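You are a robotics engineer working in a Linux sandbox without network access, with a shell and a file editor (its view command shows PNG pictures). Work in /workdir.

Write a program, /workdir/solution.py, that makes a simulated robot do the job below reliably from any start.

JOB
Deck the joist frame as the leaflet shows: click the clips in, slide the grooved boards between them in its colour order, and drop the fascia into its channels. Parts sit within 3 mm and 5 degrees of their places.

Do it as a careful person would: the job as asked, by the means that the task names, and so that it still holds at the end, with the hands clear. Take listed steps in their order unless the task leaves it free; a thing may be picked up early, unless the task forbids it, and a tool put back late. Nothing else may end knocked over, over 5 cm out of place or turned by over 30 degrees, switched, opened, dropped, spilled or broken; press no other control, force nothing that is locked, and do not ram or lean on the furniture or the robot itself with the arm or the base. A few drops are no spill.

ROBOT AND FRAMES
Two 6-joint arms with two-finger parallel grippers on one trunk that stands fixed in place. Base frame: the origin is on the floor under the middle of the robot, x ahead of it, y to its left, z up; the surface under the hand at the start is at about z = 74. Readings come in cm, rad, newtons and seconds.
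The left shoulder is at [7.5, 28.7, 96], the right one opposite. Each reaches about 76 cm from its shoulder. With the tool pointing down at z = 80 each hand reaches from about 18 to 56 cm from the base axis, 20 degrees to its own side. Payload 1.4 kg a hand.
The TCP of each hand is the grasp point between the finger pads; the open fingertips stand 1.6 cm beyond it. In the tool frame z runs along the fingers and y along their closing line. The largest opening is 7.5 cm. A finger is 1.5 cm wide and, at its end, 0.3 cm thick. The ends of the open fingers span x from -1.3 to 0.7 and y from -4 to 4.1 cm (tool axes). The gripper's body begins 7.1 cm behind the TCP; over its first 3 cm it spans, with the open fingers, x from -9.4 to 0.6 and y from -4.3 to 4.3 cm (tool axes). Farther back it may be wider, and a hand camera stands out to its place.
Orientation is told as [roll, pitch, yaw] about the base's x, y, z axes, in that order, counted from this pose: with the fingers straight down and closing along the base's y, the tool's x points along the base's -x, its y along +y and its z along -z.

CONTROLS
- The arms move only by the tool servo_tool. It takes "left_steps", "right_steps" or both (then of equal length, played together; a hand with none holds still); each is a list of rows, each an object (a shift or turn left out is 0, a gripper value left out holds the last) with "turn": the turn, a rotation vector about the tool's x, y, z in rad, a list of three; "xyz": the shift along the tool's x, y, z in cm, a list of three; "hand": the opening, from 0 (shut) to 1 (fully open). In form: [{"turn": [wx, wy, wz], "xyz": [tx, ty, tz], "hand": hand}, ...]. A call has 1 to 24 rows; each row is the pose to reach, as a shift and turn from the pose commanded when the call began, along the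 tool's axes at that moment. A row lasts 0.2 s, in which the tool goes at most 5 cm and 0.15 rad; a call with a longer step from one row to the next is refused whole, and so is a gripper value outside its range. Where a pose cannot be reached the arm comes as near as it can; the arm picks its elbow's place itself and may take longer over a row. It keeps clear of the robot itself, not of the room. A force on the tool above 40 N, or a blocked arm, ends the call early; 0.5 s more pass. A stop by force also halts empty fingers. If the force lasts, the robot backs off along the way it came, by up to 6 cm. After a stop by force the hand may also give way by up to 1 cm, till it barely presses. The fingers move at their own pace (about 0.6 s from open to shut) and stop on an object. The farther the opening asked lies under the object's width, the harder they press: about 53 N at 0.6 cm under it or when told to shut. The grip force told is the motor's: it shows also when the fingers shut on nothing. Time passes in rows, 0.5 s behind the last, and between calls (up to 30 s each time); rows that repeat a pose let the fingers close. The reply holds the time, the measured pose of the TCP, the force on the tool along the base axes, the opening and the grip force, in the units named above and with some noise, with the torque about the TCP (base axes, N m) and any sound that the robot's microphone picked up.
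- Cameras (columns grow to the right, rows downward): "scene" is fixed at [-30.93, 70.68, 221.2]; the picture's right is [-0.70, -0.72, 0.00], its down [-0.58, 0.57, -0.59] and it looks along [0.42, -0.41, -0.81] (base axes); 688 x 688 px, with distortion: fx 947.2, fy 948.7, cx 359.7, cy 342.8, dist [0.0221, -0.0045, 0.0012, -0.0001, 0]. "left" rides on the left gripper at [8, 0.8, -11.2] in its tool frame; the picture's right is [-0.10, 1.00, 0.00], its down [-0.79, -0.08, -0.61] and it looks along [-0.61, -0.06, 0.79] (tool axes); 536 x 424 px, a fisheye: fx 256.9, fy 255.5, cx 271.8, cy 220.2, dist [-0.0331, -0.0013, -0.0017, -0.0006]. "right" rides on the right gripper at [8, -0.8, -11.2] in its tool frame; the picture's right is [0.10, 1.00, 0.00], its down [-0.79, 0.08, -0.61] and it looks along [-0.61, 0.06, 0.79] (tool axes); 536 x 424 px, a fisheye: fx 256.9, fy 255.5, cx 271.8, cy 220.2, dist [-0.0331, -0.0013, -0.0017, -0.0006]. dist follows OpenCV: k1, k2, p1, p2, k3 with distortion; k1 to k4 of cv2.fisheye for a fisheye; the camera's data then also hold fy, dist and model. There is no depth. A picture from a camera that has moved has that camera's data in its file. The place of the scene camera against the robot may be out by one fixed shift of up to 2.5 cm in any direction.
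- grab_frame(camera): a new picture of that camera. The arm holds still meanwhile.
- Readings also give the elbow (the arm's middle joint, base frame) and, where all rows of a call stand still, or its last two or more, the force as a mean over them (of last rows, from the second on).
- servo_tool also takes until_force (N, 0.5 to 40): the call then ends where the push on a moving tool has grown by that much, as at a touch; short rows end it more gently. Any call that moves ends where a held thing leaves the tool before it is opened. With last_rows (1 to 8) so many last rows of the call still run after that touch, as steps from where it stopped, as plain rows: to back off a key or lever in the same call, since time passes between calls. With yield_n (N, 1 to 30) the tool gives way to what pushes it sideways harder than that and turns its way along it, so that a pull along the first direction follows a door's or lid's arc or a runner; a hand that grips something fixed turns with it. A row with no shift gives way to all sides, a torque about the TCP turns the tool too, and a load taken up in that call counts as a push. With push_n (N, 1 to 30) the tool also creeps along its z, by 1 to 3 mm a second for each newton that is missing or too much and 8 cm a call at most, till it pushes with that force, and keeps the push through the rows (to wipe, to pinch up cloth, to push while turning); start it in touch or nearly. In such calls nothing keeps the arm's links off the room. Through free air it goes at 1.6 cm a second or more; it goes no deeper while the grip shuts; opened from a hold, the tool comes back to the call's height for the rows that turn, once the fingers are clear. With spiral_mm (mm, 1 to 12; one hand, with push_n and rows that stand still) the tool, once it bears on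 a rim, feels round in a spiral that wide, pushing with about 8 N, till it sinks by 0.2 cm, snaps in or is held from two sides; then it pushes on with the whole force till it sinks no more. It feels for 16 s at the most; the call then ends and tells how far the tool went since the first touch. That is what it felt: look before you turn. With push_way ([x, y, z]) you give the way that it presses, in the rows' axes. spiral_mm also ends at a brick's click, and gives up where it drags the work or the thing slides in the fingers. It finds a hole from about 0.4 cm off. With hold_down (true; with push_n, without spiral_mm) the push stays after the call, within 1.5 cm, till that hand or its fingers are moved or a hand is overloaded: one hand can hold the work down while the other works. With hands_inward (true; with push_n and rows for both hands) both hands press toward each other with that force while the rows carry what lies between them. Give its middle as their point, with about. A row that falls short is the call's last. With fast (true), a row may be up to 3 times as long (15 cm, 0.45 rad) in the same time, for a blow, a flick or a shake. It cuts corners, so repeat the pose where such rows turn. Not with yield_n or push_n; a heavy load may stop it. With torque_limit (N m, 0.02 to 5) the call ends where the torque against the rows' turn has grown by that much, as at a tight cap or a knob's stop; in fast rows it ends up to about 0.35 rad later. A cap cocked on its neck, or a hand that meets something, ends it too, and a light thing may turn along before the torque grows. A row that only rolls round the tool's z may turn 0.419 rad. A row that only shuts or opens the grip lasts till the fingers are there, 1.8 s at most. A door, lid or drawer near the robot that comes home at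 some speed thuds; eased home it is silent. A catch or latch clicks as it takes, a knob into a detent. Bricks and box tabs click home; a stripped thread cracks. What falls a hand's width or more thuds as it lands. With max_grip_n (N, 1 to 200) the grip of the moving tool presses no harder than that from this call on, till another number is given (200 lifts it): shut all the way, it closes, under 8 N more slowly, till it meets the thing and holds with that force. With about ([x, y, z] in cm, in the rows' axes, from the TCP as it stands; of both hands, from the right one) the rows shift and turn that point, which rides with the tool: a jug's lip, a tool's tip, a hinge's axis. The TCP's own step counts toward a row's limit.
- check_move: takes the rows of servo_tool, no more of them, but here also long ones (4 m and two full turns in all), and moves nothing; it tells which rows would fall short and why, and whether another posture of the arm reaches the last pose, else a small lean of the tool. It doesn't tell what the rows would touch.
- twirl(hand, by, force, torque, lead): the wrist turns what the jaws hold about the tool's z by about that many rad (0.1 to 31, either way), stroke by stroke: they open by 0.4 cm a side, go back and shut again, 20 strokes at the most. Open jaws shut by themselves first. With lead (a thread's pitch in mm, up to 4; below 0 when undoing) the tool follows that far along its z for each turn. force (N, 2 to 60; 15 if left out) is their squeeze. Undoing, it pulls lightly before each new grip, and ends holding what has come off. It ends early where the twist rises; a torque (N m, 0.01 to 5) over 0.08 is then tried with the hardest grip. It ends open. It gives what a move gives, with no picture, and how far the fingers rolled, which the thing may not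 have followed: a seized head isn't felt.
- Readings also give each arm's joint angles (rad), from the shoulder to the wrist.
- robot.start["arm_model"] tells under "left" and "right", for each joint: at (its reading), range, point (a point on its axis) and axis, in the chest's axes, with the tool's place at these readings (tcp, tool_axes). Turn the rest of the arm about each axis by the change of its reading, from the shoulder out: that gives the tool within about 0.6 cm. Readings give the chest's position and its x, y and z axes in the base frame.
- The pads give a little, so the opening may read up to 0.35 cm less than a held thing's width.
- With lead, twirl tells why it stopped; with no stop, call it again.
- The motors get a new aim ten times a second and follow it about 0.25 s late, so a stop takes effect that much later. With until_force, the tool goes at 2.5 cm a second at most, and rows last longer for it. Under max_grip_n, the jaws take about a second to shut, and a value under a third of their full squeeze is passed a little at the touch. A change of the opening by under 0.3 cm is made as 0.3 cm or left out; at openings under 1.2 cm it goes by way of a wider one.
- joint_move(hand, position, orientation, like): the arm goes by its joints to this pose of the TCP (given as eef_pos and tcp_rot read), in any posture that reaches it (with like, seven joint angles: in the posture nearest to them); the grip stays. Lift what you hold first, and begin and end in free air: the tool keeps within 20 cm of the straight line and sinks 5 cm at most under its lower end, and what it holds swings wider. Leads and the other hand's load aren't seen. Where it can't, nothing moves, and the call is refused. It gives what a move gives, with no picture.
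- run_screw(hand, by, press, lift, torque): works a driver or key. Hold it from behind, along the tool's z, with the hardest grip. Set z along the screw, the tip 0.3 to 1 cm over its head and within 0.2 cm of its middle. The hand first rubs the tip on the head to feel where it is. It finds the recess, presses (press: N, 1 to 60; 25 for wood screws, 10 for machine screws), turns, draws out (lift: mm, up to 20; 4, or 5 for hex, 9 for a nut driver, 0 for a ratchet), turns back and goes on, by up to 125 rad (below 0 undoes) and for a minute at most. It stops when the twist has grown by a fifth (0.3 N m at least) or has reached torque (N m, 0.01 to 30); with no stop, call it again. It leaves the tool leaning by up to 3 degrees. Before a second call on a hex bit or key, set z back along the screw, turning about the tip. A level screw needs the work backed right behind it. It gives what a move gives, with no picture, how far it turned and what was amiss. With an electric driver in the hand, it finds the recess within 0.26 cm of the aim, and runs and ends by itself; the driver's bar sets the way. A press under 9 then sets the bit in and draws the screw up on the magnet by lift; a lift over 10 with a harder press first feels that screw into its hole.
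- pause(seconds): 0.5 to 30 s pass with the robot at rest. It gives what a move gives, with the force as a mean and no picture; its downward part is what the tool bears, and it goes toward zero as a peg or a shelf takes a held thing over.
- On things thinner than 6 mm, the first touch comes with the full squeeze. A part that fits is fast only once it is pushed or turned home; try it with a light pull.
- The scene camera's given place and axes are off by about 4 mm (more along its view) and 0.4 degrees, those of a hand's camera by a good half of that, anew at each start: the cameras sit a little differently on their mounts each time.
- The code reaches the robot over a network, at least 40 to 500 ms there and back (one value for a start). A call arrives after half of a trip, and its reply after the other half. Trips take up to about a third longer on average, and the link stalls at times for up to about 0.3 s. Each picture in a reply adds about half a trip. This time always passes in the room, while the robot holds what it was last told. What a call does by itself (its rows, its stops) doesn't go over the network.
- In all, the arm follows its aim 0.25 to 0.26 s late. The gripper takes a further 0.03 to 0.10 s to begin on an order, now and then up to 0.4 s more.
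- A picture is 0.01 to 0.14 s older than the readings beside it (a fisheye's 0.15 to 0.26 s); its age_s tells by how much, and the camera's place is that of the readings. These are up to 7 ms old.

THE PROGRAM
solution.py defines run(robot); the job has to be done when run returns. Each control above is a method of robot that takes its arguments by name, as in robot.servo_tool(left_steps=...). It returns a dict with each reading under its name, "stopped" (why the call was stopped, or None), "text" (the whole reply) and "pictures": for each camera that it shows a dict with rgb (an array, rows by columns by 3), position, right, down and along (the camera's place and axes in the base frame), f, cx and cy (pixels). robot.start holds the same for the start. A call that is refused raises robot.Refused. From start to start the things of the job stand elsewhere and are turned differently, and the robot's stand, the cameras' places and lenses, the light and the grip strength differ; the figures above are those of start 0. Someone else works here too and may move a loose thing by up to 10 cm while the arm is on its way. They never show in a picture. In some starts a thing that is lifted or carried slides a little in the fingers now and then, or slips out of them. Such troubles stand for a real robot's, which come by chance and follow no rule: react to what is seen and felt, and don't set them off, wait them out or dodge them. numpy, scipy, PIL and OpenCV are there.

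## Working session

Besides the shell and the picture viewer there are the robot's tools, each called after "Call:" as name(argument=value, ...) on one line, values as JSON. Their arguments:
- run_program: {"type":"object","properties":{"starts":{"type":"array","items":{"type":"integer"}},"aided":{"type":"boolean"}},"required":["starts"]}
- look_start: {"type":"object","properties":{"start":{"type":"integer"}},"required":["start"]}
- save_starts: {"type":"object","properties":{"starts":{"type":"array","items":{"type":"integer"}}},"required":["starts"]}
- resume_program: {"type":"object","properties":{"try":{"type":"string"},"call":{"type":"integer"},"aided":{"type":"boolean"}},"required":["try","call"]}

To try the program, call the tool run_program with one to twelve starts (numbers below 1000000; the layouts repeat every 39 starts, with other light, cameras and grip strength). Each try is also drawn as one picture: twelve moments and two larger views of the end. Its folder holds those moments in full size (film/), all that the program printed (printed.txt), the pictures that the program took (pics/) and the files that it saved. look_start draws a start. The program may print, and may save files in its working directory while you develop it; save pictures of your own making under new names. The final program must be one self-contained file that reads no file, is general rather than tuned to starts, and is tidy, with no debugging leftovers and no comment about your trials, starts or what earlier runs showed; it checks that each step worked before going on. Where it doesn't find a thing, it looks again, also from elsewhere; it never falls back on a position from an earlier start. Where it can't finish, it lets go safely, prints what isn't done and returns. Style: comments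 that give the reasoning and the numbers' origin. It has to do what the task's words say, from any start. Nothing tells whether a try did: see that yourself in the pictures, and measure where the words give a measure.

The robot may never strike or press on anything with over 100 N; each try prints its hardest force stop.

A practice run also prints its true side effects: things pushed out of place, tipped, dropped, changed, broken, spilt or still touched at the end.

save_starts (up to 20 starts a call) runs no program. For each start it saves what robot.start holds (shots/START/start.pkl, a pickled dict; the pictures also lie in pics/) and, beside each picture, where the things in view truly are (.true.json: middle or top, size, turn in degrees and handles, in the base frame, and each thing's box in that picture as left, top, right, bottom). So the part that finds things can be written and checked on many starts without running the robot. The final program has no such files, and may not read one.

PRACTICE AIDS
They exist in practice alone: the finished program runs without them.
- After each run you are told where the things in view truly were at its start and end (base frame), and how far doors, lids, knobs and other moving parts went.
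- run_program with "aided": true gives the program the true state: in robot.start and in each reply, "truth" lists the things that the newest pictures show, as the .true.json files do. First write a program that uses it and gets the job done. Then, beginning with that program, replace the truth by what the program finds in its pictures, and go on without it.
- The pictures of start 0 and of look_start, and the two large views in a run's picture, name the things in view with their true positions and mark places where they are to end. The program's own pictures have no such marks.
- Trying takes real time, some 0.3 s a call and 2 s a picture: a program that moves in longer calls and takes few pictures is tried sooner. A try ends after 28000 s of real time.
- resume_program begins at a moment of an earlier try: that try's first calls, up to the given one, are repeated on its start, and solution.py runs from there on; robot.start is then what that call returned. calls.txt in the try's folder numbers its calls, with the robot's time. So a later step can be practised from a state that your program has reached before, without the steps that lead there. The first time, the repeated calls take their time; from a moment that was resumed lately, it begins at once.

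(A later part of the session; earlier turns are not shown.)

```bash
cd /workdir && ls && cat final.sh && wc -l src/*.py
```

```text
acc.py
acc2.py
acc3.py
ba.pkl
ba.py
base0.py
build.sh
c1.py
c2.py
c3.py
c4.pkl
c4.py
c5.pkl
c5.py
c6.pkl
c6.py
c7.py
c8.py
c9.py
ch.py
cl.py
co.pkl
co.py
co2.pkl
co2.py
co3.py
co4.py
core.py
ctx.sh
distr.py
drift.pkl
drift2.pkl
drift3.pkl
dv.py
e1.py
e2.py
e3.py
e4.py
e5.py
ed.py
edge.py
f0.py
f1.py
f2.py
f3.py
final.sh
fing.py
fing2.py
fpos.pkl
g1.py
g2.py
g3.py
g4.py
hull.py
k1.py
k10.py
k11.py
k12.py
k2.py
k9.py
kin.py
last.sh
lay.py
lib.py
lint.py
m0.py
o0.txt
o1.txt
pf.py
pics
plan.out
plan.py
plan2.out
plan2.py
plan_b.out
q1.py
q10.py
q11.py
q12.py
q13.py
q14.py
q15.py
q16.py
q17.py
q18.py
q19.py
q2.py
q20.py
q21.py
q22.py
q23.py
q24.py
q25.py
q26.py
q27.py
q28.py
q29.py
q3.py
q30.py
q31.py
q32.py
q33.py
q34.py
q35.py
q4.py
q40.py
q41.py
q42.py
q43.py
q44.py
q45.py
q5.py
q6.py
q7.py
q8.py
q9.py
r1.py
re1.py
roll.pkl
runs
s1.py
s2.py
s3.py
s4.py
s5.py
s6.py
s7.py
safe_054.py
safe_066.py
safe_070.py
shots
solution.py
src
src_027
src_031
src_036
src_038
src_039b
src_049
src_053
src_058
src_059
src_061
src_065
src_066
src_069
src_070
src_076
st.py
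start0
t1.py
t2.py
t3.py
t4.py
t5.py
tr.py
v
vw.py
w1.py
w2.py
white.pkl
x10.py
x11.py
x12.py
x13.py
x14.py
x15.py
x16.py
x17.py
x18.py
x3.py
x4.py
x5.py
x6.py
x7.py
x8.py
x9.py
#!/bin/bash
# the deliverable: no debug lines
cd /workdir; python - <<'P'
import glob,re,ast
s=''.join(open(f).read() for f in sorted(glob.glob('src/[0-9]*.py')))
s=''.join(l for l in s.splitlines(True) if not l.rstrip().endswith('#DBG'))
s=re.sub(r'\n{4,}','\n\n\n',s).rstrip()+'\n'
ast.parse(s); open('solution.py','w').write(s); print(s.count('\n'),'lines')
P
python lint.py solution.py full
     5 src/00_head.py
   102 src/10_geom.py
   344 src/20_vision.py
   190 src/30_parts.py
   302 src/40_hand.py
   306 src/50_room.py
   235 src/60_clips.py
   321 src/62_strays.py
    82 src/65_watch.py
   264 src/70_porter.py
   288 src/75_boards.py
   114 src/78_fallen.py
   139 src/80_fascia.py
    42 src/85_job.py
    37 src/89_dev.py
  2771 total
```

```bash
cd /workdir && cat src/62_strays.py
```

```text
# ---------------------------------------------------------------------------
# A clip that has fallen
# ---------------------------------------------------------------------------

WAIST = shift(z=1.24)  # amid a clip's wings; a fallen clip's pose is told by this point
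CLIP_POINTS = np.vstack(CLIP_PARTS) - WAIST[:3, 3]
PINCH = shift(-0.2, 0, 1.1)  # where the pads hold a waist, 7 mm from their tips (tool axes)
# A clip lies flat on its tenon and a wing's tip or on an end, or it stands either way up.
LYING = [spin(roll=74), spin(roll=-74), spin(pitch=90), spin(pitch=-90)]
RESTS = LYING + [spin(), spin(roll=180)]
UPRIGHTS = [spin(), spin(pitch=12), spin(pitch=-12)]  # tipped lengthwise, it rights itself from 23 degrees


def clip_colour(view):
    """Log brightness, and how far each pixel has a clip's colour: dark, and less yellow than wood in the shade."""
    green, red, yellow = np.moveaxis(cv2.GaussianBlur(shade(view.colour), (0, 0), 0.8), -1, 0)
    yellow = yellow - 0.3 * np.maximum(-1.2 - green, 0)  # its darkest sides take on the wood's glow
    return green, np.clip((-0.3 - green) / 0.25, 0, 1) * np.clip((0.32 - yellow) / 0.1, 0, 1) * (red < 0.35)


def dark_spots(sights, within):
    """Places at which each (view, camera) shows a clip's colour, darker than anything 2.6 cm round it; the plainest first."""
    ring = (abs(norm(np.mgrid[-7:8, -7:8], axis=0) - 2.6 / CELL) < 0.6).astype(np.uint8)
    heights = TABLE + np.arange(1, 10, 0.8)
    merits = np.ones((len(heights), *GRID.shape[:2])) * within
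    for view, camera in sights:
        image = np.dstack(clip_colour(view)) * view.free[..., None]
        for merit, height in zip(merits, heights):
            green, own = cv2.split(cv2.GaussianBlur(view.from_above(image, camera, height)[0], (0, 0), 1.3))
            merit *= np.clip(cv2.erode(green, ring) - green, 0, 0.6) * own
    while merits.max() > 0.15 ** len(sights):
        level, *cell = np.unravel_index(merits.argmax(), merits.shape)
        print('   spot', GRID[tuple(cell)], heights[level], merits.max() ** (1 / len(sights)))  #DBG
        yield np.r_[GRID[tuple(cell)], heights[level]]
        merits[:, norm(GRID - GRID[tuple(cell)], axis=2) < 3] = 0


def edge_flux(view, distance):
    """An image whose sum over a region is the length of its outline that lies on steps from black to brighter.

    That is the divergence of the steps' directions. Other colours within the region count against it.
    """
    free = view.shows(distance * view.rays(np.indices(view.free.shape)[::-1].reshape(2, -1).T)).reshape(view.free.shape)
    green, own = clip_colour(view)
    slope = np.array(np.gradient(green))
    slope *= cv2.dilate(own, np.ones((5, 5))) * free / (norm(slope, axis=0) + 0.04)
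    return np.gradient(slope[0], axis=0) + np.gradient(slope[1], axis=1) + (0.12 * own - 0.1) * free


def at_rest(T, floor):
    """The nearest pose in which a clip rests on a floor of this height."""
    rest = max(RESTS, key=lambda rest: rest[2, :3] @ T[2, :3])
    return shift(*T[:2, 3], floor - (CLIP_POINTS @ rest[2, :3]).min()) @ spin(yaw=heading(T @ rest.T)) @ rest


def match_clip(sights, guess, slack, floor=None):
    """The pose in which a clip's silhouettes best fit these sights, and the share of their outlines that lies on edges.

    Poses are drawn from the slack (cm, degrees), then ever closer round the best ones; given a floor, only such as rest on it.
    """
    # What hides a clip is at least its own half length nearer.
    fluxes = [edge_flux(view, norm((guess - camera)[:3, 3]) - 1.5) for view, camera in sights]
    ends = np.cumsum([len(part) for part in CLIP_PARTS])[:-1]
    spread, draw, best = np.repeat([slack[0], np.radians(slack[1])], 3), np.random.default_rng(0).normal, guess[None]
    for most, count, keep in ((np.inf, 4000, 100), (0.3, 2500, 40), (0.15, 1500, 10), (0.07, 800, 4), (0.03, 400, 1)):  # cm and rad
        steps = draw(size=(count, 6)) * np.minimum(spread, most)
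        tries = [*best, *map(nudged, itertools.cycle(best), steps)]
        tries = np.array(tries if floor is None else [at_rest(T, floor) for T in tries])
        merits, outlines = np.zeros((2, len(tries)))
        for (view, camera), flux in zip(sights, fluxes):
            seen = inv(camera) @ tries
            pixels = view.project(CLIP_POINTS @ seen[:, :3, :3].transpose(0, 2, 1) + seen[:, None, :3, 3])
            for k, flat in enumerate(np.clip(np.round(pixels), 0, np.array(flux.shape[::-1]) - 1).astype(np.int32)):
                (left, top), (right, bottom) = flat.min(0), flat.max(0) + 1
                mask = np.zeros((bottom - top, right - left), np.uint8)
                for part in np.split(flat - (left, top), ends):
                    cv2.fillConvexPoly(mask, cv2.convexHull(part), 1)
                merits[k] += (mask * flux[top:bottom, left:right]).sum()
                outlines[k] += cv2.arcLength(cv2.convexHull(flat), True) + 1
        order = np.argsort(-merits)[:keep]
        best = tries[order]
    print(f'   match {merits[order[0]] / outlines[order[0]]:.2f} {show(best[0])} tilt {tilt(best[0]):.0f}')  #DBG
    LOG[-1].setdefault('fits', []).append((best[0], [camera for _, camera in sights]))  #DBG
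    return best[0], merits[order[0]] / outlines[order[0]]


def cheapest(options, extra, bound=np.inf):
    """Of (cost, *option) tuples, the cheapest with its `extra` added. That is slow to reckon, but never negative."""
    best = (bound, None)
    for cost, *option in sorted(options, key=lambda option: option[0]):
        if cost < best[0]:
            best = min(best, (cost + extra(*option), option), key=lambda pair: pair[0])
    return best


def awkwardness(tool):
    """What this attitude of the hand costs close over the table: beyond these leans its body or its camera touches."""
    lean = np.degrees(np.arctan2(-tool[2, 0], -tool[2, 2]))
    return ((lean - 10) / 30) ** 2 + 10 * abs(tool[2, 1]) if -42 < lean < 49 and abs(tool[2, 1]) < 0.35 else np.inf


@functools.lru_cache
def hand_surface(mirror, gap):
    """Points (tool axes) along the fingers' edges, and every 2 cm or less through the body, the wrist and the camera."""
    points = [np.linspace(a, b, 6) for _, lines in finger_lines(mirror, gap) for line in lines for a, b in zip(line, line[1:])]
    return np.vstack(points + [corners([np.linspace(a, b, 2 + int((b - a) / 2)) for a, b in box]) for box in hand_boxes(gap)[2:]])


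class Gleaner:
    """Finds a fallen clip, stands it up on the table by its waist if need be, and takes it by its fin."""

    def __init__(self, room):
        self.room = room
        self.spot = None                # about where the clip is
        self.grips = {}                 # the (hand, lean) pairs that can set it, with their costs
        self.hand = self.held = self.askew = None  # while it is held only to be set down again
        self.barred = []                # (hand, tool pose) that did not get hold of it
        self.viewed = []                # ((hand, lean, yaw), spot) of each look for it

    def sight(self, hand):
        """A picture in which the clips that stand in their places are covered, and its camera."""
        room, holder, view = self.room, self.room.holder, hand.look()
        anchored = room.sight_frame(hand, view)
        standing = [room.frame @ shift(*slot) for slot in room.parked + room.clicked]
        if holder.T is not None:  # the frame tells where it is, and it stands in for the frame where that does not show
            guess = inv(hand.camera) @ holder.T
            fit = search(view, holder.shape(guess), guess, (1, 1, 0.7, 2, 2, 4), starts=8)
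            print(f'   holder {fit.share:.2f}/{fit.count} moved', show(inv(guess) @ fit.T))  #DBG
            if fit.share > 0.85 and fit.count > 60 and anchored:
                holder.rest_at(hand.camera @ fit.T)
            elif fit.share > 0.85 and fit.count > 60:
                hand.correct(holder.T @ inv(fit.T))
            standing += [holder.T @ shift(*seat) for seat in holder.seats]
        to_camera = inv(hand.camera)
        for T, part in itertools.product(standing, CLIP_PARTS[1:]):
            view.cover(apply(to_camera @ T, part), 3)
        view.blocks = [(to_camera @ room.frame, [grown(box, 0.15) for box in FRAME_SOLIDS + CHANNEL_BOXES])]
        LOG[-1].update(camera=hand.camera, free=view.free.copy(), frame=room.frame)  #DBG
        return view, hand.camera

    def leeway_cost(self, hand, T, gap):
        """What it costs the arm to come down to this pose; more the nearer the hand is to anything, and with the frame out of sight."""
        room, cost = self.room, hand.strain(T)
        if cost == np.inf or hand.off_body(T, gap) < 1:
            return np.inf
        points = apply(shift(z=0.7) @ T, hand_surface(hand.mirror, round(gap, 1)))  # lifted off what the clip lies on
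        walls = [grown(box, -0.3) for box in FRAME_SOLIDS]  # a finger may brush them
        boxes = [(room.frame, box) for box in walls + CHANNEL_BOXES + room.fittings() + [LEAFLET_BOX]]
        boxes += [(thing.T, box) for thing in room.loose if thing.T is not None for box in [thing.box] + thing.solids]
        gaps = np.min([points[:, 2] - TABLE] + [distance_to_box(points, *box) for box in boxes], 0)
        spare = (gaps - 0.08 * norm(points - T[:3, 3], axis=1)).min()  # the wrist may be 5 degrees off
        bearing = (inv(T @ hand.mount) @ room.frame)[:3, 3]
        cost += np.clip(8 * (0.6 - bearing[2] / norm(bearing)), 0, 6)
        return cost + hand.strain(shift(z=5) @ T) / 2 + 5 * max(0, 0.6 - spare) if spare > -0.1 else np.inf

    def overlook(self, spot):
        """Two sights of this spot, 8 cm apart, from where the frame hides least of the table round it; rather from a new side."""
        room, options, sights = self.room, [], []
        floor = apply(inv(room.frame), (*spot[:2], TABLE + 1)) + corners([(-2, 0, 2), (-1, 1), [0]])
        for side in itertools.product(room.hands, (-10, 5, 20, 35, 48), range(-90, 91, 30)):
            hand, lean, yaw = side
            # The spot is then 24 cm from the camera, and clear of the fingers in its picture.
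            tools = [shift(y=aside) @ tool_at(spot, lean, yaw) @ inv(pose(hand.mount[:3, 3] + (-4, 0, 24))) for aside in (-4, 4)]
            hidden = np.mean([behind(floor, (inv(room.frame) @ T @ hand.mount)[:3, 3], FRAME_SOLIDS) for T in tools])
            stale = sum(side == other and norm(spot - where) < 5 for other, where in self.viewed)
            options.append((30 * hidden + abs(lean) / 20 + abs(yaw) / 60 + 6 * stale, side, tools))
        _, option = cheapest(options, lambda side, tools: sum(self.leeway_cost(side[0], shift(z=-2) @ T, FULL_GAP) for T in tools) / 2)
        if option:
            side, tools = option
            print('OVERLOOK', spot, _, side[0].side, side[1:])  #DBG
            self.viewed.append((side, spot))
            for T in tools:
                room.travel(side[0], T, FULL_GAP)
                sights.append(self.sight(side[0]))
        return sights

    def locate(self):
        """The clip's pose. It is sought where it fell, then between the joists and all round the frame."""
        room = self.room
        table = np.dstack([GRID, np.full(GRID.shape[:2], TABLE)])
        within = distance_to_box(table, room.frame, grown(BENCH, 3)) == 0
        for box in CHANNEL_BOXES:  # they are dark inside
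            within &= distance_to_box(table, room.frame, box) > 0.5
        elsewhere = [(0, -6), (0, 6), (-17, 0), (-15, -24), (2, -24), (-5, -40), (-15, 24), (2, 24)]
        spots = [self.spot, *sorted(apply(room.frame, [(x, y, 1 - FRAME_HEIGHT) for x, y in elsewhere]), key=lambda p: norm(p - self.spot))]
        best = (0.35, None)  # a clip that is half hidden has to do if nothing better shows
        for spot in spots:
            for _ in range(2):  # what shows at the pictures' edges gets a closer look
                sights = self.overlook(spot)
                found = itertools.islice(dark_spots(sights, within), 4 if sights else 0)
                T, share = max((self.match(sights, p) for p in found), key=lambda fit: fit[1], default=(None, 0))
                if share < 0.25:
                    break
                if share > best[0] and norm((T[:3, 3] - spot)[:2]) < 7:
                    best = (share, T)
                if best[0] > 0.5:
                    return best[1]
                spot = T[:3, 3]
        if best[1] is None:
            raise Setback('the fallen clip is nowhere to be seen')
        return best[1]

    def match(self, sights, spot):
        """Two pictures leave its tilt uncertain, so a clip is taken to rest on what is under it unless it plainly leans."""
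        room = self.room
        boxes = [(room.frame, box) for box in FRAME_SOLIDS] + [(thing.T, thing.box) for thing in room.loose if thing.T is not None]
        floor = max([TABLE] + [T[2, 3] + top for T, (x, y, (_, top)) in boxes if distance_to_box(spot, T, (x, y, (top, 9))) == 0])
        resting, leaning = match_clip(sights, pose(spot), (1, 180), floor), match_clip(sights, pose(spot), (0.6, 180))
        return leaning if leaning[1] > resting[1] + 0.12 else resting

    def holds(self, T):
        """(Cost, hand, tool pose, opening, whether askew) of the holds on a clip in this pose.

        By its fin it can go to its slot; each time that it has to be set down before that counts 10.
        The fingers' backs slope by 18 degrees, so rolled by that much they go straight down along a wall.
        """
        leans, rolls = (-33, -28, -15, 0, 10, 20, 30, 38, 45), (0, -18, 18)
        for ((hand, lean), cost), flip, roll in itertools.product(self.grips.items() if tilt(T) < 40 else (), (0, 180), rolls):
            place = T @ spin(roll, 0, flip) @ inv(WAIST)
            yield cost + abs(roll) / 3, hand, clip_grasp(place, lean), CLIP_GAP, False
        # Its ends are 2.6 cm apart and its wings' tips 1.9 cm.
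        for hand, (turn, gap), lean in itertools.product(self.room.hands, ((0, 4), (90, 3.3), (180, 4), (270, 3.3)), leans):
            if abs((T @ spin(yaw=turn))[2, 0]) < 0.35:
                tool = tool_at(T[:3, 3], lean, heading(T @ spin(yaw=turn)) + 90) @ inv(PINCH)
                later = min(10, *(awkwardness(upright @ inv(T) @ tool) for upright in UPRIGHTS))
                yield 10 + awkwardness(tool) + later, hand, tool, gap, False
        # Met askew, it turns between the pads as they shut.
        for yaw, roll, lean in itertools.product(range(-90, 91, 30), rolls, leans[2:-1]):
            tool = pose(T[:3, 3] + abs(roll) / 40 * UP) @ spin(roll, 0, heading(self.room.frame) + yaw) @ tool_at((0, 0, 0), lean) @ inv(PINCH)
            across = apply(inv(tool) @ T, CLIP_POINTS)[:, 1]
            for hand in self.room.hands:
                yield 25 + awkwardness(tool), hand, tool @ shift(y=(across.min() + across.max()) / 2), np.ptp(across) + 1.1, True

    def best_hold(self, T, bound=np.inf):
        def extra(hand, tool, gap, _):
            return self.leeway_cost(hand, tool, gap) + 8 * sum(other is hand and norm((T - tool)[:3]) < 1.5 for other, T in self.barred)

        return cheapest(self.holds(T), extra, bound)

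    def pick(self, T, hand, tool, gap, askew):
        """Take the clip, steering by its picture wherever that shows it."""
        self.barred.append((hand, tool))
        held, high = inv(tool) @ T, max(4, CLEAR + 1 - tool[2, 3]) * UP
        high[0] = max(0, 3.5 - hand.off_body(pose(high) @ tool, gap))  # the robot keeps further off its platform's upper edge
        self.room.travel(hand, hand.drawn_in(pose(high) @ tool), gap, height=CLEAR + 4)
        for above, slack in ((high, 1.2), (2.5 * UP, 0.5), (1.8 * UP, 0.3)):
            hand.settle(pose(above) @ T @ inv(held), 0.2, 2, 0.4)
            if (hand.pose @ held - T)[2, 3] > above[2] + 1.2:
                hand.slide(high, pace=1.5)
                raise Setback('something is in the way of the fingers')
            seen, share = match_clip([self.sight(hand)], T, (slack, 4))
            if share > 0.7:  # one picture tells the direction well, but not the distance
                eye, ray = hand.camera[:3, 3], (seen - hand.camera)[:3, 3]
                T = pose(eye + ray * (T[2, 3] - eye[2]) / ray[2], T[:3, :3])
        hand.settle(T @ inv(held), tries=1)
        hand.slide(max(0, (hand.reading - hand.aim)[2, 3]) * UP)  # should the fingertips bear on the table
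        hand.grip(0)
        if not 0.35 < hand.gap < (0.9 if gap == CLIP_GAP else 4.4):
            hand.grip(max(gap, hand.gap + 1))
            hand.slide(high, pace=1.5)
            raise Setback('the fingers missed the fallen clip')
        self.hand, self.held, self.askew = hand, pose((inv(hand.pose) @ T)[:3, 3] * (1, 0, 1), held[:3, :3]), askew
        hand.load, hand.cargo = min(hand.gap, 0.6), np.zeros((0, 3))  # it may yet turn and leave the fingers closer
        hand.slide(high, pace=1.5)

    def adopt(self, hand, held, origin):
        """Take over a clip that this hand took by its fin at `origin`, to set it down and take it anew."""
        self.hand, self.held, self.askew, self.barred = hand, held @ WAIST, False, [(hand, origin)]

    def unload(self):
        """Set the held clip on the free table, in the pose from which it is easiest to go on."""
        room, hand = self.room, self.hand
        if not (hand and hand.load):
            return
        spots = apply(room.frame, corners([range(-22, 12, 4), range(-36, 37, 4), [-FRAME_HEIGHT]]))
        spots = spots[np.min([distance_to_box(spots, *obstacle) for obstacle in room.obstacles(None)], 0) > 5]
        rests = [(awkwardness(rest @ inv(self.held)) + min(10, tilt(rest) / 7), rest) for rest in UPRIGHTS + LYING if not self.askew]
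        rests.append((20, pose(R=(self.barred[-1][1] @ self.held)[:3, :3])))  # as it lay
        # Near the frame, which guides the hand; but it may topple, and close to the robot few holds reach it.
        costs = 0.05 * norm(spots - room.frame[:3, 3], axis=1) + 0.5 * np.maximum(0, 29 - spots[:, 0])
        options = [(cost + further, pose(spot - apply(rest, CLIP_POINTS)[:, 2].min() * UP) @ spin(yaw=yaw) @ rest)
                   for cost, rest in rests if cost < np.inf for further, spot in zip(costs, spots) for yaw in range(0, 360, 30)]

        def extra(T):  # its next hold counts with what it costs beyond a good one
            cost = self.leeway_cost(hand, T @ inv(self.held), hand.gap + 1.4)
            return cost + max(0, self.best_hold(T, 25)[0] - (1 if tilt(T) < 45 else 13)) if cost < np.inf else cost

        cost, option = cheapest(options, extra)
        if option is None:
            raise Setback('there is no room to set the clip down')
        tool, self.spot = option[0] @ inv(self.held), option[0][:3, 3]
        print('PUT', cost, show(inv(room.frame) @ option[0]), '|', show(tool @ pose(R=DOWN)))  #DBG
        room.travel(hand, shift(z=5) @ tool, height=CLEAR + 4)
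        for above in (2, 1):
            room.sight_frame(hand, hand.look())
            hand.settle(shift(z=above) @ tool, 0.5, 2, 0.3, 0.02, self.held)
        hand.slide((((tool - hand.pose) @ self.held)[2, 3] - 0.4) * UP, pace=0.4)
        hand.grip(hand.gap + 1.4)
        hand.slide(6 * UP, pace=1)
        self.barred, self.viewed = [], []

    def recover(self, grips):
        """Gives the hand that ends up holding the clip by its fin, the clip's pose in its axes, and where it took it."""
        self.grips = grips
        self.room.review()  # the hands will move low among the other things
        for thing in self.room.loose:
            self.room.find(thing)
        for _ in range(5):
            T = self.locate()
            self.spot, hold = T[:3, 3], self.best_hold(T)[1]
            if hold is None:
                raise Setback('no hand gets at the fallen clip')
            print('!GLEAN', apply(inv(self.room.frame), T[:3, 3]).round(), round(tilt(T)), hold[0].side, round(hold[2], 1), hold[3], Rotation.from_matrix(hold[1][:3, :3] @ DOWN).as_euler('xyz', True).round(), [round(t['tilt']) for t in LOG[-1]['truth'] or [] if 'deck clip' in t['name'] and norm(t['centre'] - T[:3, 3]) < 2])  #DBG
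            self.pick(T, *hold)
            if hold[2] == CLIP_GAP:
                self.hand = None
                return hold[0], between_pads(self.held @ inv(WAIST)), hold[1]
            self.unload()
        raise Setback('the fallen clip does not stay upright')
```

```bash
cd /workdir && cat src/60_clips.py src/85_job.py
```

```text
# ---------------------------------------------------------------------------
# Clips
# ---------------------------------------------------------------------------

# The fingertips pinch the fin just above the wings, which end 1.34 cm up, and a little before its middle.
CLIP_GRIP, CLIP_GAP = (-0.35, 0, 1.5), 1.7
CLIP_LEANS = range(10, 55, 5)
SLOTS = [(x, y) for x in (JOIST_X, -JOIST_X) for y in SLOT_YS]  # the leaflet's order: far joist first
# The tenon has about a millimetre of play, as much as the arm's aim strays and as it swerves forward on its way down.
# After a miss, aim off by that; at last by twice that, for a clip that does not sit in the fingers as it was taken.
AIMS_OFF = np.array([(-0.05, 0), (0, 0), (0.14, 0), (-0.12, 0), (0, 0.1), (0, -0.1), (0.27, 0), (-0.27, 0)])


def clip_grasp(place, lean, above=0.0):
    return place @ shift(z=above) @ tool_at(CLIP_GRIP, lean) @ inv(FINGERTIP)


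def between_pads(T):
    """A held thing's pose in tool axes as the pads leave it: centred, and turned about the closing line only."""
    return shift(T[0, 3], 0, T[2, 3]) @ spin(pitch=np.degrees(np.arctan2(T[0, 2], T[2, 2])))


def facing_away(T):
    """Of a symmetric thing's two headings, the one that points away from the robot."""
    return T @ spin(yaw=180) if T[0, 0] < 0 else T


class Clipper:
    """Takes clips from the holder by their fins and clicks them into the joists."""

    def __init__(self, room):
        self.room = room
        self.hand = self.held = self.taken = self.origin = self.target = None
        self.gleaner, self.patience = Gleaner(room), 0
        self.failures = []  # (hand, slot) for each clip that did not go in, and (hand, seat) for each that would not come out

    def slot_pose(self, slot):
        return self.room.frame @ shift(*slot)

    def seat_pose(self, seat):
        return facing_away(self.room.holder.T @ shift(*seat))

    def grips(self, spot):
        """The (hand, lean) pairs that can stand over this slot or seat and at it, with what each costs."""
        room, costs = self.room, {}
        place, on = (self.slot_pose(spot), 'frame') if spot in SLOTS else (self.seat_pose(spot), room.holder)
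        for hand, lean in itertools.product(room.hands, CLIP_LEANS):
            low = clip_grasp(place, lean)
            if room.clearance(hand, low, CLIP_GAP, [on]) > 1.2 and hand.reaches(low) and hand.reaches(shift(z=3.5) @ low) and \
                    (on == 'frame' or room.in_sight(hand, shift(z=1.5) @ low, on, on.T) > 0.75):
                # Much lean flattens the camera's view, a stretched arm is soft, and far across it crowds the other.
                costs[hand, lean] = abs(lean - 28) / 10 + hand.strain(low) + 0.1 * max(0, hand.mirror * place[1, 3] - 5)
                if on == 'frame':  # the robot judges the command, which a press takes far back towards its body
                    pressed = hand.as_true(hand.bent(hand.as_read(low), (inv(low) @ place)[:3, 3], [24])[0])
                    costs[hand, lean] += max(0, 1.5 - hand.off_body(pressed, 0))
                else:  # an arm that reaches far swerves as it rises, and drags the holder
                    costs[hand, lean] += 0.5 * max(0, norm(low[:3, 3] - hand.arm.pivots[1]) - 58)
                costs[hand, lean] += 4 * self.failures.count((hand, spot))
        return costs

    def route(self, slot):
        """The next hop (source, hand, lean, target) of a clip on its way to this slot.

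        Where no hand reaches both ends, the clip is first stood loose in a free slot, there to be taken anew.
        """
        room = self.room
        free = {s: self.grips(s) for s in SLOTS if s not in room.clicked}
        if not room.parked:
            room.find(room.holder)
        sources = {s: self.grips(s) for s in room.parked or room.holder.seats}

        def hops(first, second):
            return [(first[grip] + second[grip], grip) for grip in first if grip in second]

        options = []
        for source, grips in sources.items():
            options += [(cost, source, *grip, slot) for cost, grip in hops(grips, free[slot])]
            for relay in free:
                onward = [cost for cost, _ in hops(free[relay], free[slot])]
                if relay != slot and relay not in room.parked and onward:
                    extra = min(onward) + (5 if relay[0] == slot[0] else 9)
                    options += [(cost + extra, source, *grip, relay) for cost, grip in hops(grips, free[relay])]
        if not options:
            raise Setback('no hand can bring a clip to its slot')
        return min(options, key=lambda option: option[0])[1:]

    def take(self, spot, hand, lean):
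        """Pull a clip out of the holder or a slot, and note its pose in tool axes."""
        room, parked = self.room, spot in SLOTS

        def place():
            return self.slot_pose(spot) @ shift(z=0.1) if parked else self.seat_pose(spot)

        def sight():
            return room.need_frame(hand, hand.look()) if parked else room.sight(hand, room.holder)

        room.travel(hand, hand.drawn_in(clip_grasp(place(), lean, 4 if parked else 5)), CLIP_GAP)
        sight()
        # Line up 0.8 cm over the fin's top, then come down astride it.
        for _ in range(2):
            hand.settle(clip_grasp(place(), lean, 1.8), 0.15, above=0.3)
            sight()
            if norm((clip_grasp(place(), lean) - hand.pose)[:2, 3]) < 0.25:
                break
        hand.settle(clip_grasp(place(), lean), 0.25, 3, 0.2)
        print('  grasp off', show(inv(place()) @ hand.pose @ FINGERTIP))  #DBG
        hand.grip(0)
        self.hand, stock = hand, room.parked if parked else room.holder.seats
        stock.remove(spot)
        if not 0.35 < hand.gap < 0.9:
            self.let_go(hand)
            raise Setback('the fingers missed the fin')
        self.held, self.origin = between_pads(inv(hand.pose) @ place()), hand.pose
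        print('  held', show(self.held), 'tip', show(inv(self.held) @ FINGERTIP))  #DBG
        hand.load, hand.cargo = hand.gap, np.zeros((0, 3))
        low = hand.aim
        hand.slide(3 * UP, pace=0.9, rest=0)
        if (hand.pose - self.origin)[2, 3] < CLIP_TENON:  # pulled further, it would take the holder along
            hand.follow([low], pace=0.9)
            self.let_go(hand)
            stock.append(spot)
            self.failures.append((hand, spot))
            raise Setback('the clip binds in its seat')

    def let_go(self, hand):
        hand.grip(CLIP_GAP)
        hand.slide(3 * UP - hand.pose[:3, 2], pace=1.5)

    def sight_held(self, place):
        """Picture of frame and held clip: corrects the hand and the clip's pose in it, and gives that from this place."""
        hand, view = self.hand, self.hand.look()
        free = view.free.copy()
        view.cover(apply(inv(hand.mount) @ self.held, corners(CLIP_BOX)), 2)
        self.room.need_frame(hand, view)
        view.free = free
        for slot in SLOTS:  # a slot is as dark as the clip, and would seem to lengthen the tenon before it
            view.cover(apply(inv(hand.camera) @ self.slot_pose(slot), corners([(-h, h) for h in SLOT_HALF] + [[0]])), 3)
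        # One picture hardly tells how far off the clip is or how it leans, so each fit starts from its pose as it was
        # taken, or slid down from there.
        guesses = [inv(hand.mount) @ self.taken @ shift(z=-slid) for slid in (0, 0.4, 0.8)]
        fits = [refine(view, silhouette(view, T, CLIP_PARTS), T, (0.12, 0.03, 0.12, 0.5, 0.5, 0.5), (5, 3, 2, 2)) for T in guesses]
        fit = max(fits, key=lambda fit: fit.share + 0.1 * (fit is fits[0]))
        print(f'   clip {fit.share:.2f}/{fit.count} moved {show(inv(guesses[0]) @ fit.T)}')  #DBG
        if fit is not fits[0]: print('! clip slid', [round(f.share, 2) for f in fits])  #DBG
        if fit.share > 0.6:
            self.held = hand.mount @ fit.T
        return self.offset(place)

    def offset(self, place):
        print('  clip at', show(inv(place) @ self.hand.pose @ self.held))  #DBG
        return (inv(place) @ self.hand.pose @ self.held)[:3, 3]

    def strain(self, slot):
        """What it costs the arm to hold its clip over this slot."""
        return self.hand.strain(self.slot_pose(slot) @ shift(z=3) @ inv(self.held), 0.5)

    def set(self, slot, click):
        """Stand the held clip in a slot, and push it home if it is to stay there."""
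        room, hand = self.room, self.hand
        room.travel(hand, hand.drawn_in(self.slot_pose(slot) @ shift(z=4.5) @ inv(self.held)), height=CLEAR + 4)
        self.sight_held(self.slot_pose(slot))
        if self.strain(slot) == np.inf:  # only this picture tells how the wrist stands over there
            return
        hover = shift(z=CLIP_TENON + 0.45) @ inv(self.held)
        aim, swerve = hand.aimed_off(self.slot_pose(slot) @ hover, self.held, 0), 0
        for aim_off in AIMS_OFF:
            place = self.slot_pose(slot) @ shift(*(aim_off - 0.7 * swerve))
            for _ in range(4):
                hand.come_down(aim)
                off = self.sight_held(place)
                aim = hand.aimed_off(place @ shift(z=CLIP_TENON + 0.45) @ inv(self.held), self.held, 0.02)
                if norm(off[:2] / (0.12, 0.09)) < 1 and off[2] < CLIP_TENON + 0.9:
                    break
            # Unclicked, the clip stands 0.2 cm high. On the rim, this command makes a push of about 5 N.
            hand.slide(-(off[2] + 0.1) * UP, pace=0.5)
            landed = self.offset(place)
            if landed[2] < 0.7:
                break
            swerve = (landed - off)[:2]  # it will do much the same next time
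            print('! rim')  #DBG
            hand.slide(2.5 * UP, pace=1, rest=0)
        else:
            if (hand, slot) in self.failures:  # it may not sit in the fingers as it seems to
                self.gleaner.adopt(hand, self.held, self.origin)
                self.patience = 2
            self.failures.append((hand, slot))
            raise Setback('the clip does not find its slot')
        hand.sounds.clear()
        for force in (22, 30):  # it takes 15 to 18 N
            if click and 'snap' not in hand.sounds:
                hand.press(self.held[:3, 3], force)
        self.let_go(hand)
        (room.clicked if 'snap' in hand.sounds else room.parked).append(slot)

    def fetch(self, slot):
        """Get a clip into a hand. A lost one comes first, lest it be in the way; after two setbacks it waits for the last slot."""
        room, gleaner = self.room, self.gleaner
        stock = room.parked + room.holder.seats
        if len(stock + room.clicked) < len(SLOTS) and gleaner.spot is None:
            gleaner.spot, self.patience = np.r_[self.hand.pose[:2, 3], TABLE + 1], 2
        if gleaner.spot is not None and (self.patience > 0 or not stock):
            self.patience, self.hand, grips = self.patience - 1, None, {}
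            for free in (s for s in SLOTS if s not in room.clicked + room.parked):
                for grip, cost in self.grips(free).items():
                    grips[grip] = min(grips.get(grip, np.inf), cost + 5 * (free != slot))
            self.hand, self.held, self.origin = gleaner.recover(grips)
            self.target, gleaner.spot = slot, None
        else:
            gleaner.hand = None
            source, hand, lean, self.target = self.route(slot)
            print('HOP', source, hand.side, lean, self.target)  #DBG
            self.take(source, hand, lean)
        self.taken = self.held

    def fit(self, slot):
        for _ in range(5):
            if not (self.hand and self.hand.load):
                self.fetch(slot)
            if self.target in self.room.parked or self.strain(self.target) == np.inf:
                self.target = min((s for s in SLOTS if s not in self.room.clicked + self.room.parked), key=self.strain)
            self.set(self.target, self.target == slot)
            if slot in self.room.clicked:
                self.failures = []
                return
            if self.target == slot:
                self.failures.append((self.hand, slot))
        raise Setback('the clip does not click')

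    def put_back(self):
        if self.hand and self.hand.load:
            self.room.travel(self.hand, shift(z=4) @ self.origin, height=CLEAR + 4)
            self.hand.settle(shift(z=1) @ self.origin)
            self.let_go(self.hand)


# ---------------------------------------------------------------------------
# The job
# ---------------------------------------------------------------------------

def persist(room, step, porter=None, tries=6):
    """Try a step several times, with empty hands after each setback; tells whether it worked."""
    for _ in range(tries):
        try:
            if porter:
                porter.unload()
            step()
            return True
        except (Setback, room.left.robot.Refused, ValueError) as setback:  # the last: a fit that has no solution
            if isinstance(setback, ValueError): print('!', traceback.format_exc()[-500:])  #DBG
            print(f'Setback: {setback}.')
            print('!', room.left.reply['time_s'], room.right.reply['time_s'], setback)  #DBG
    return False


def work(room):
    """The leaflet's steps in its order. Each builds on the last, so one that keeps failing ends the job."""
    clipper, facer = Clipper(room), Facer(room)
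    deckers = [Decker(room, board, lane) for board, lane in zip((room.grey, room.beige, room.red), LANES)]
    steps = [('finding the frame', room.survey, None)]
    steps += [(f'clip {k + 1}', functools.partial(clipper.fit, slot), clipper.gleaner) for k, slot in enumerate(SLOTS)]
    steps += [(f'the {decker.board.name}', decker.lay, decker.porter) for decker in deckers]
    steps += [('the fascia', facer.fit, facer.porter)]
    steps = [step for step in steps if step[0] not in room.__dict__.setdefault('done', [])]  #DBG
    while steps and persist(room, *steps[0][1:]):
        room.done.append(steps[0][0]); mark(room, steps[0][0])  #DBG
        steps.pop(0)
    for put_back in [clipper.put_back, clipper.gleaner.unload, facer.porter.unload] + [decker.porter.unload for decker in deckers]:
        persist(room, put_back)
    persist(room, room.withdraw)
    print('Not done: ' + ', '.join(step[0] for step in steps) + '.' if steps else 'The deck is done.')
    print('!', [step[0] for step in steps][:1])  #DBG


def run(robot):
    work(Room(robot))
```

```bash
cd /workdir && ./final.sh && cp solution.py safe_078.py && grep -n -i -E "DBG|LOG\[|truth|start [0-9]|trial|pickle|open\(" solution.py | head
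```

```text
2658 lines
unused globals []
unused methods []
unread attrs set()
unused local dark_spots {'merit'}
```

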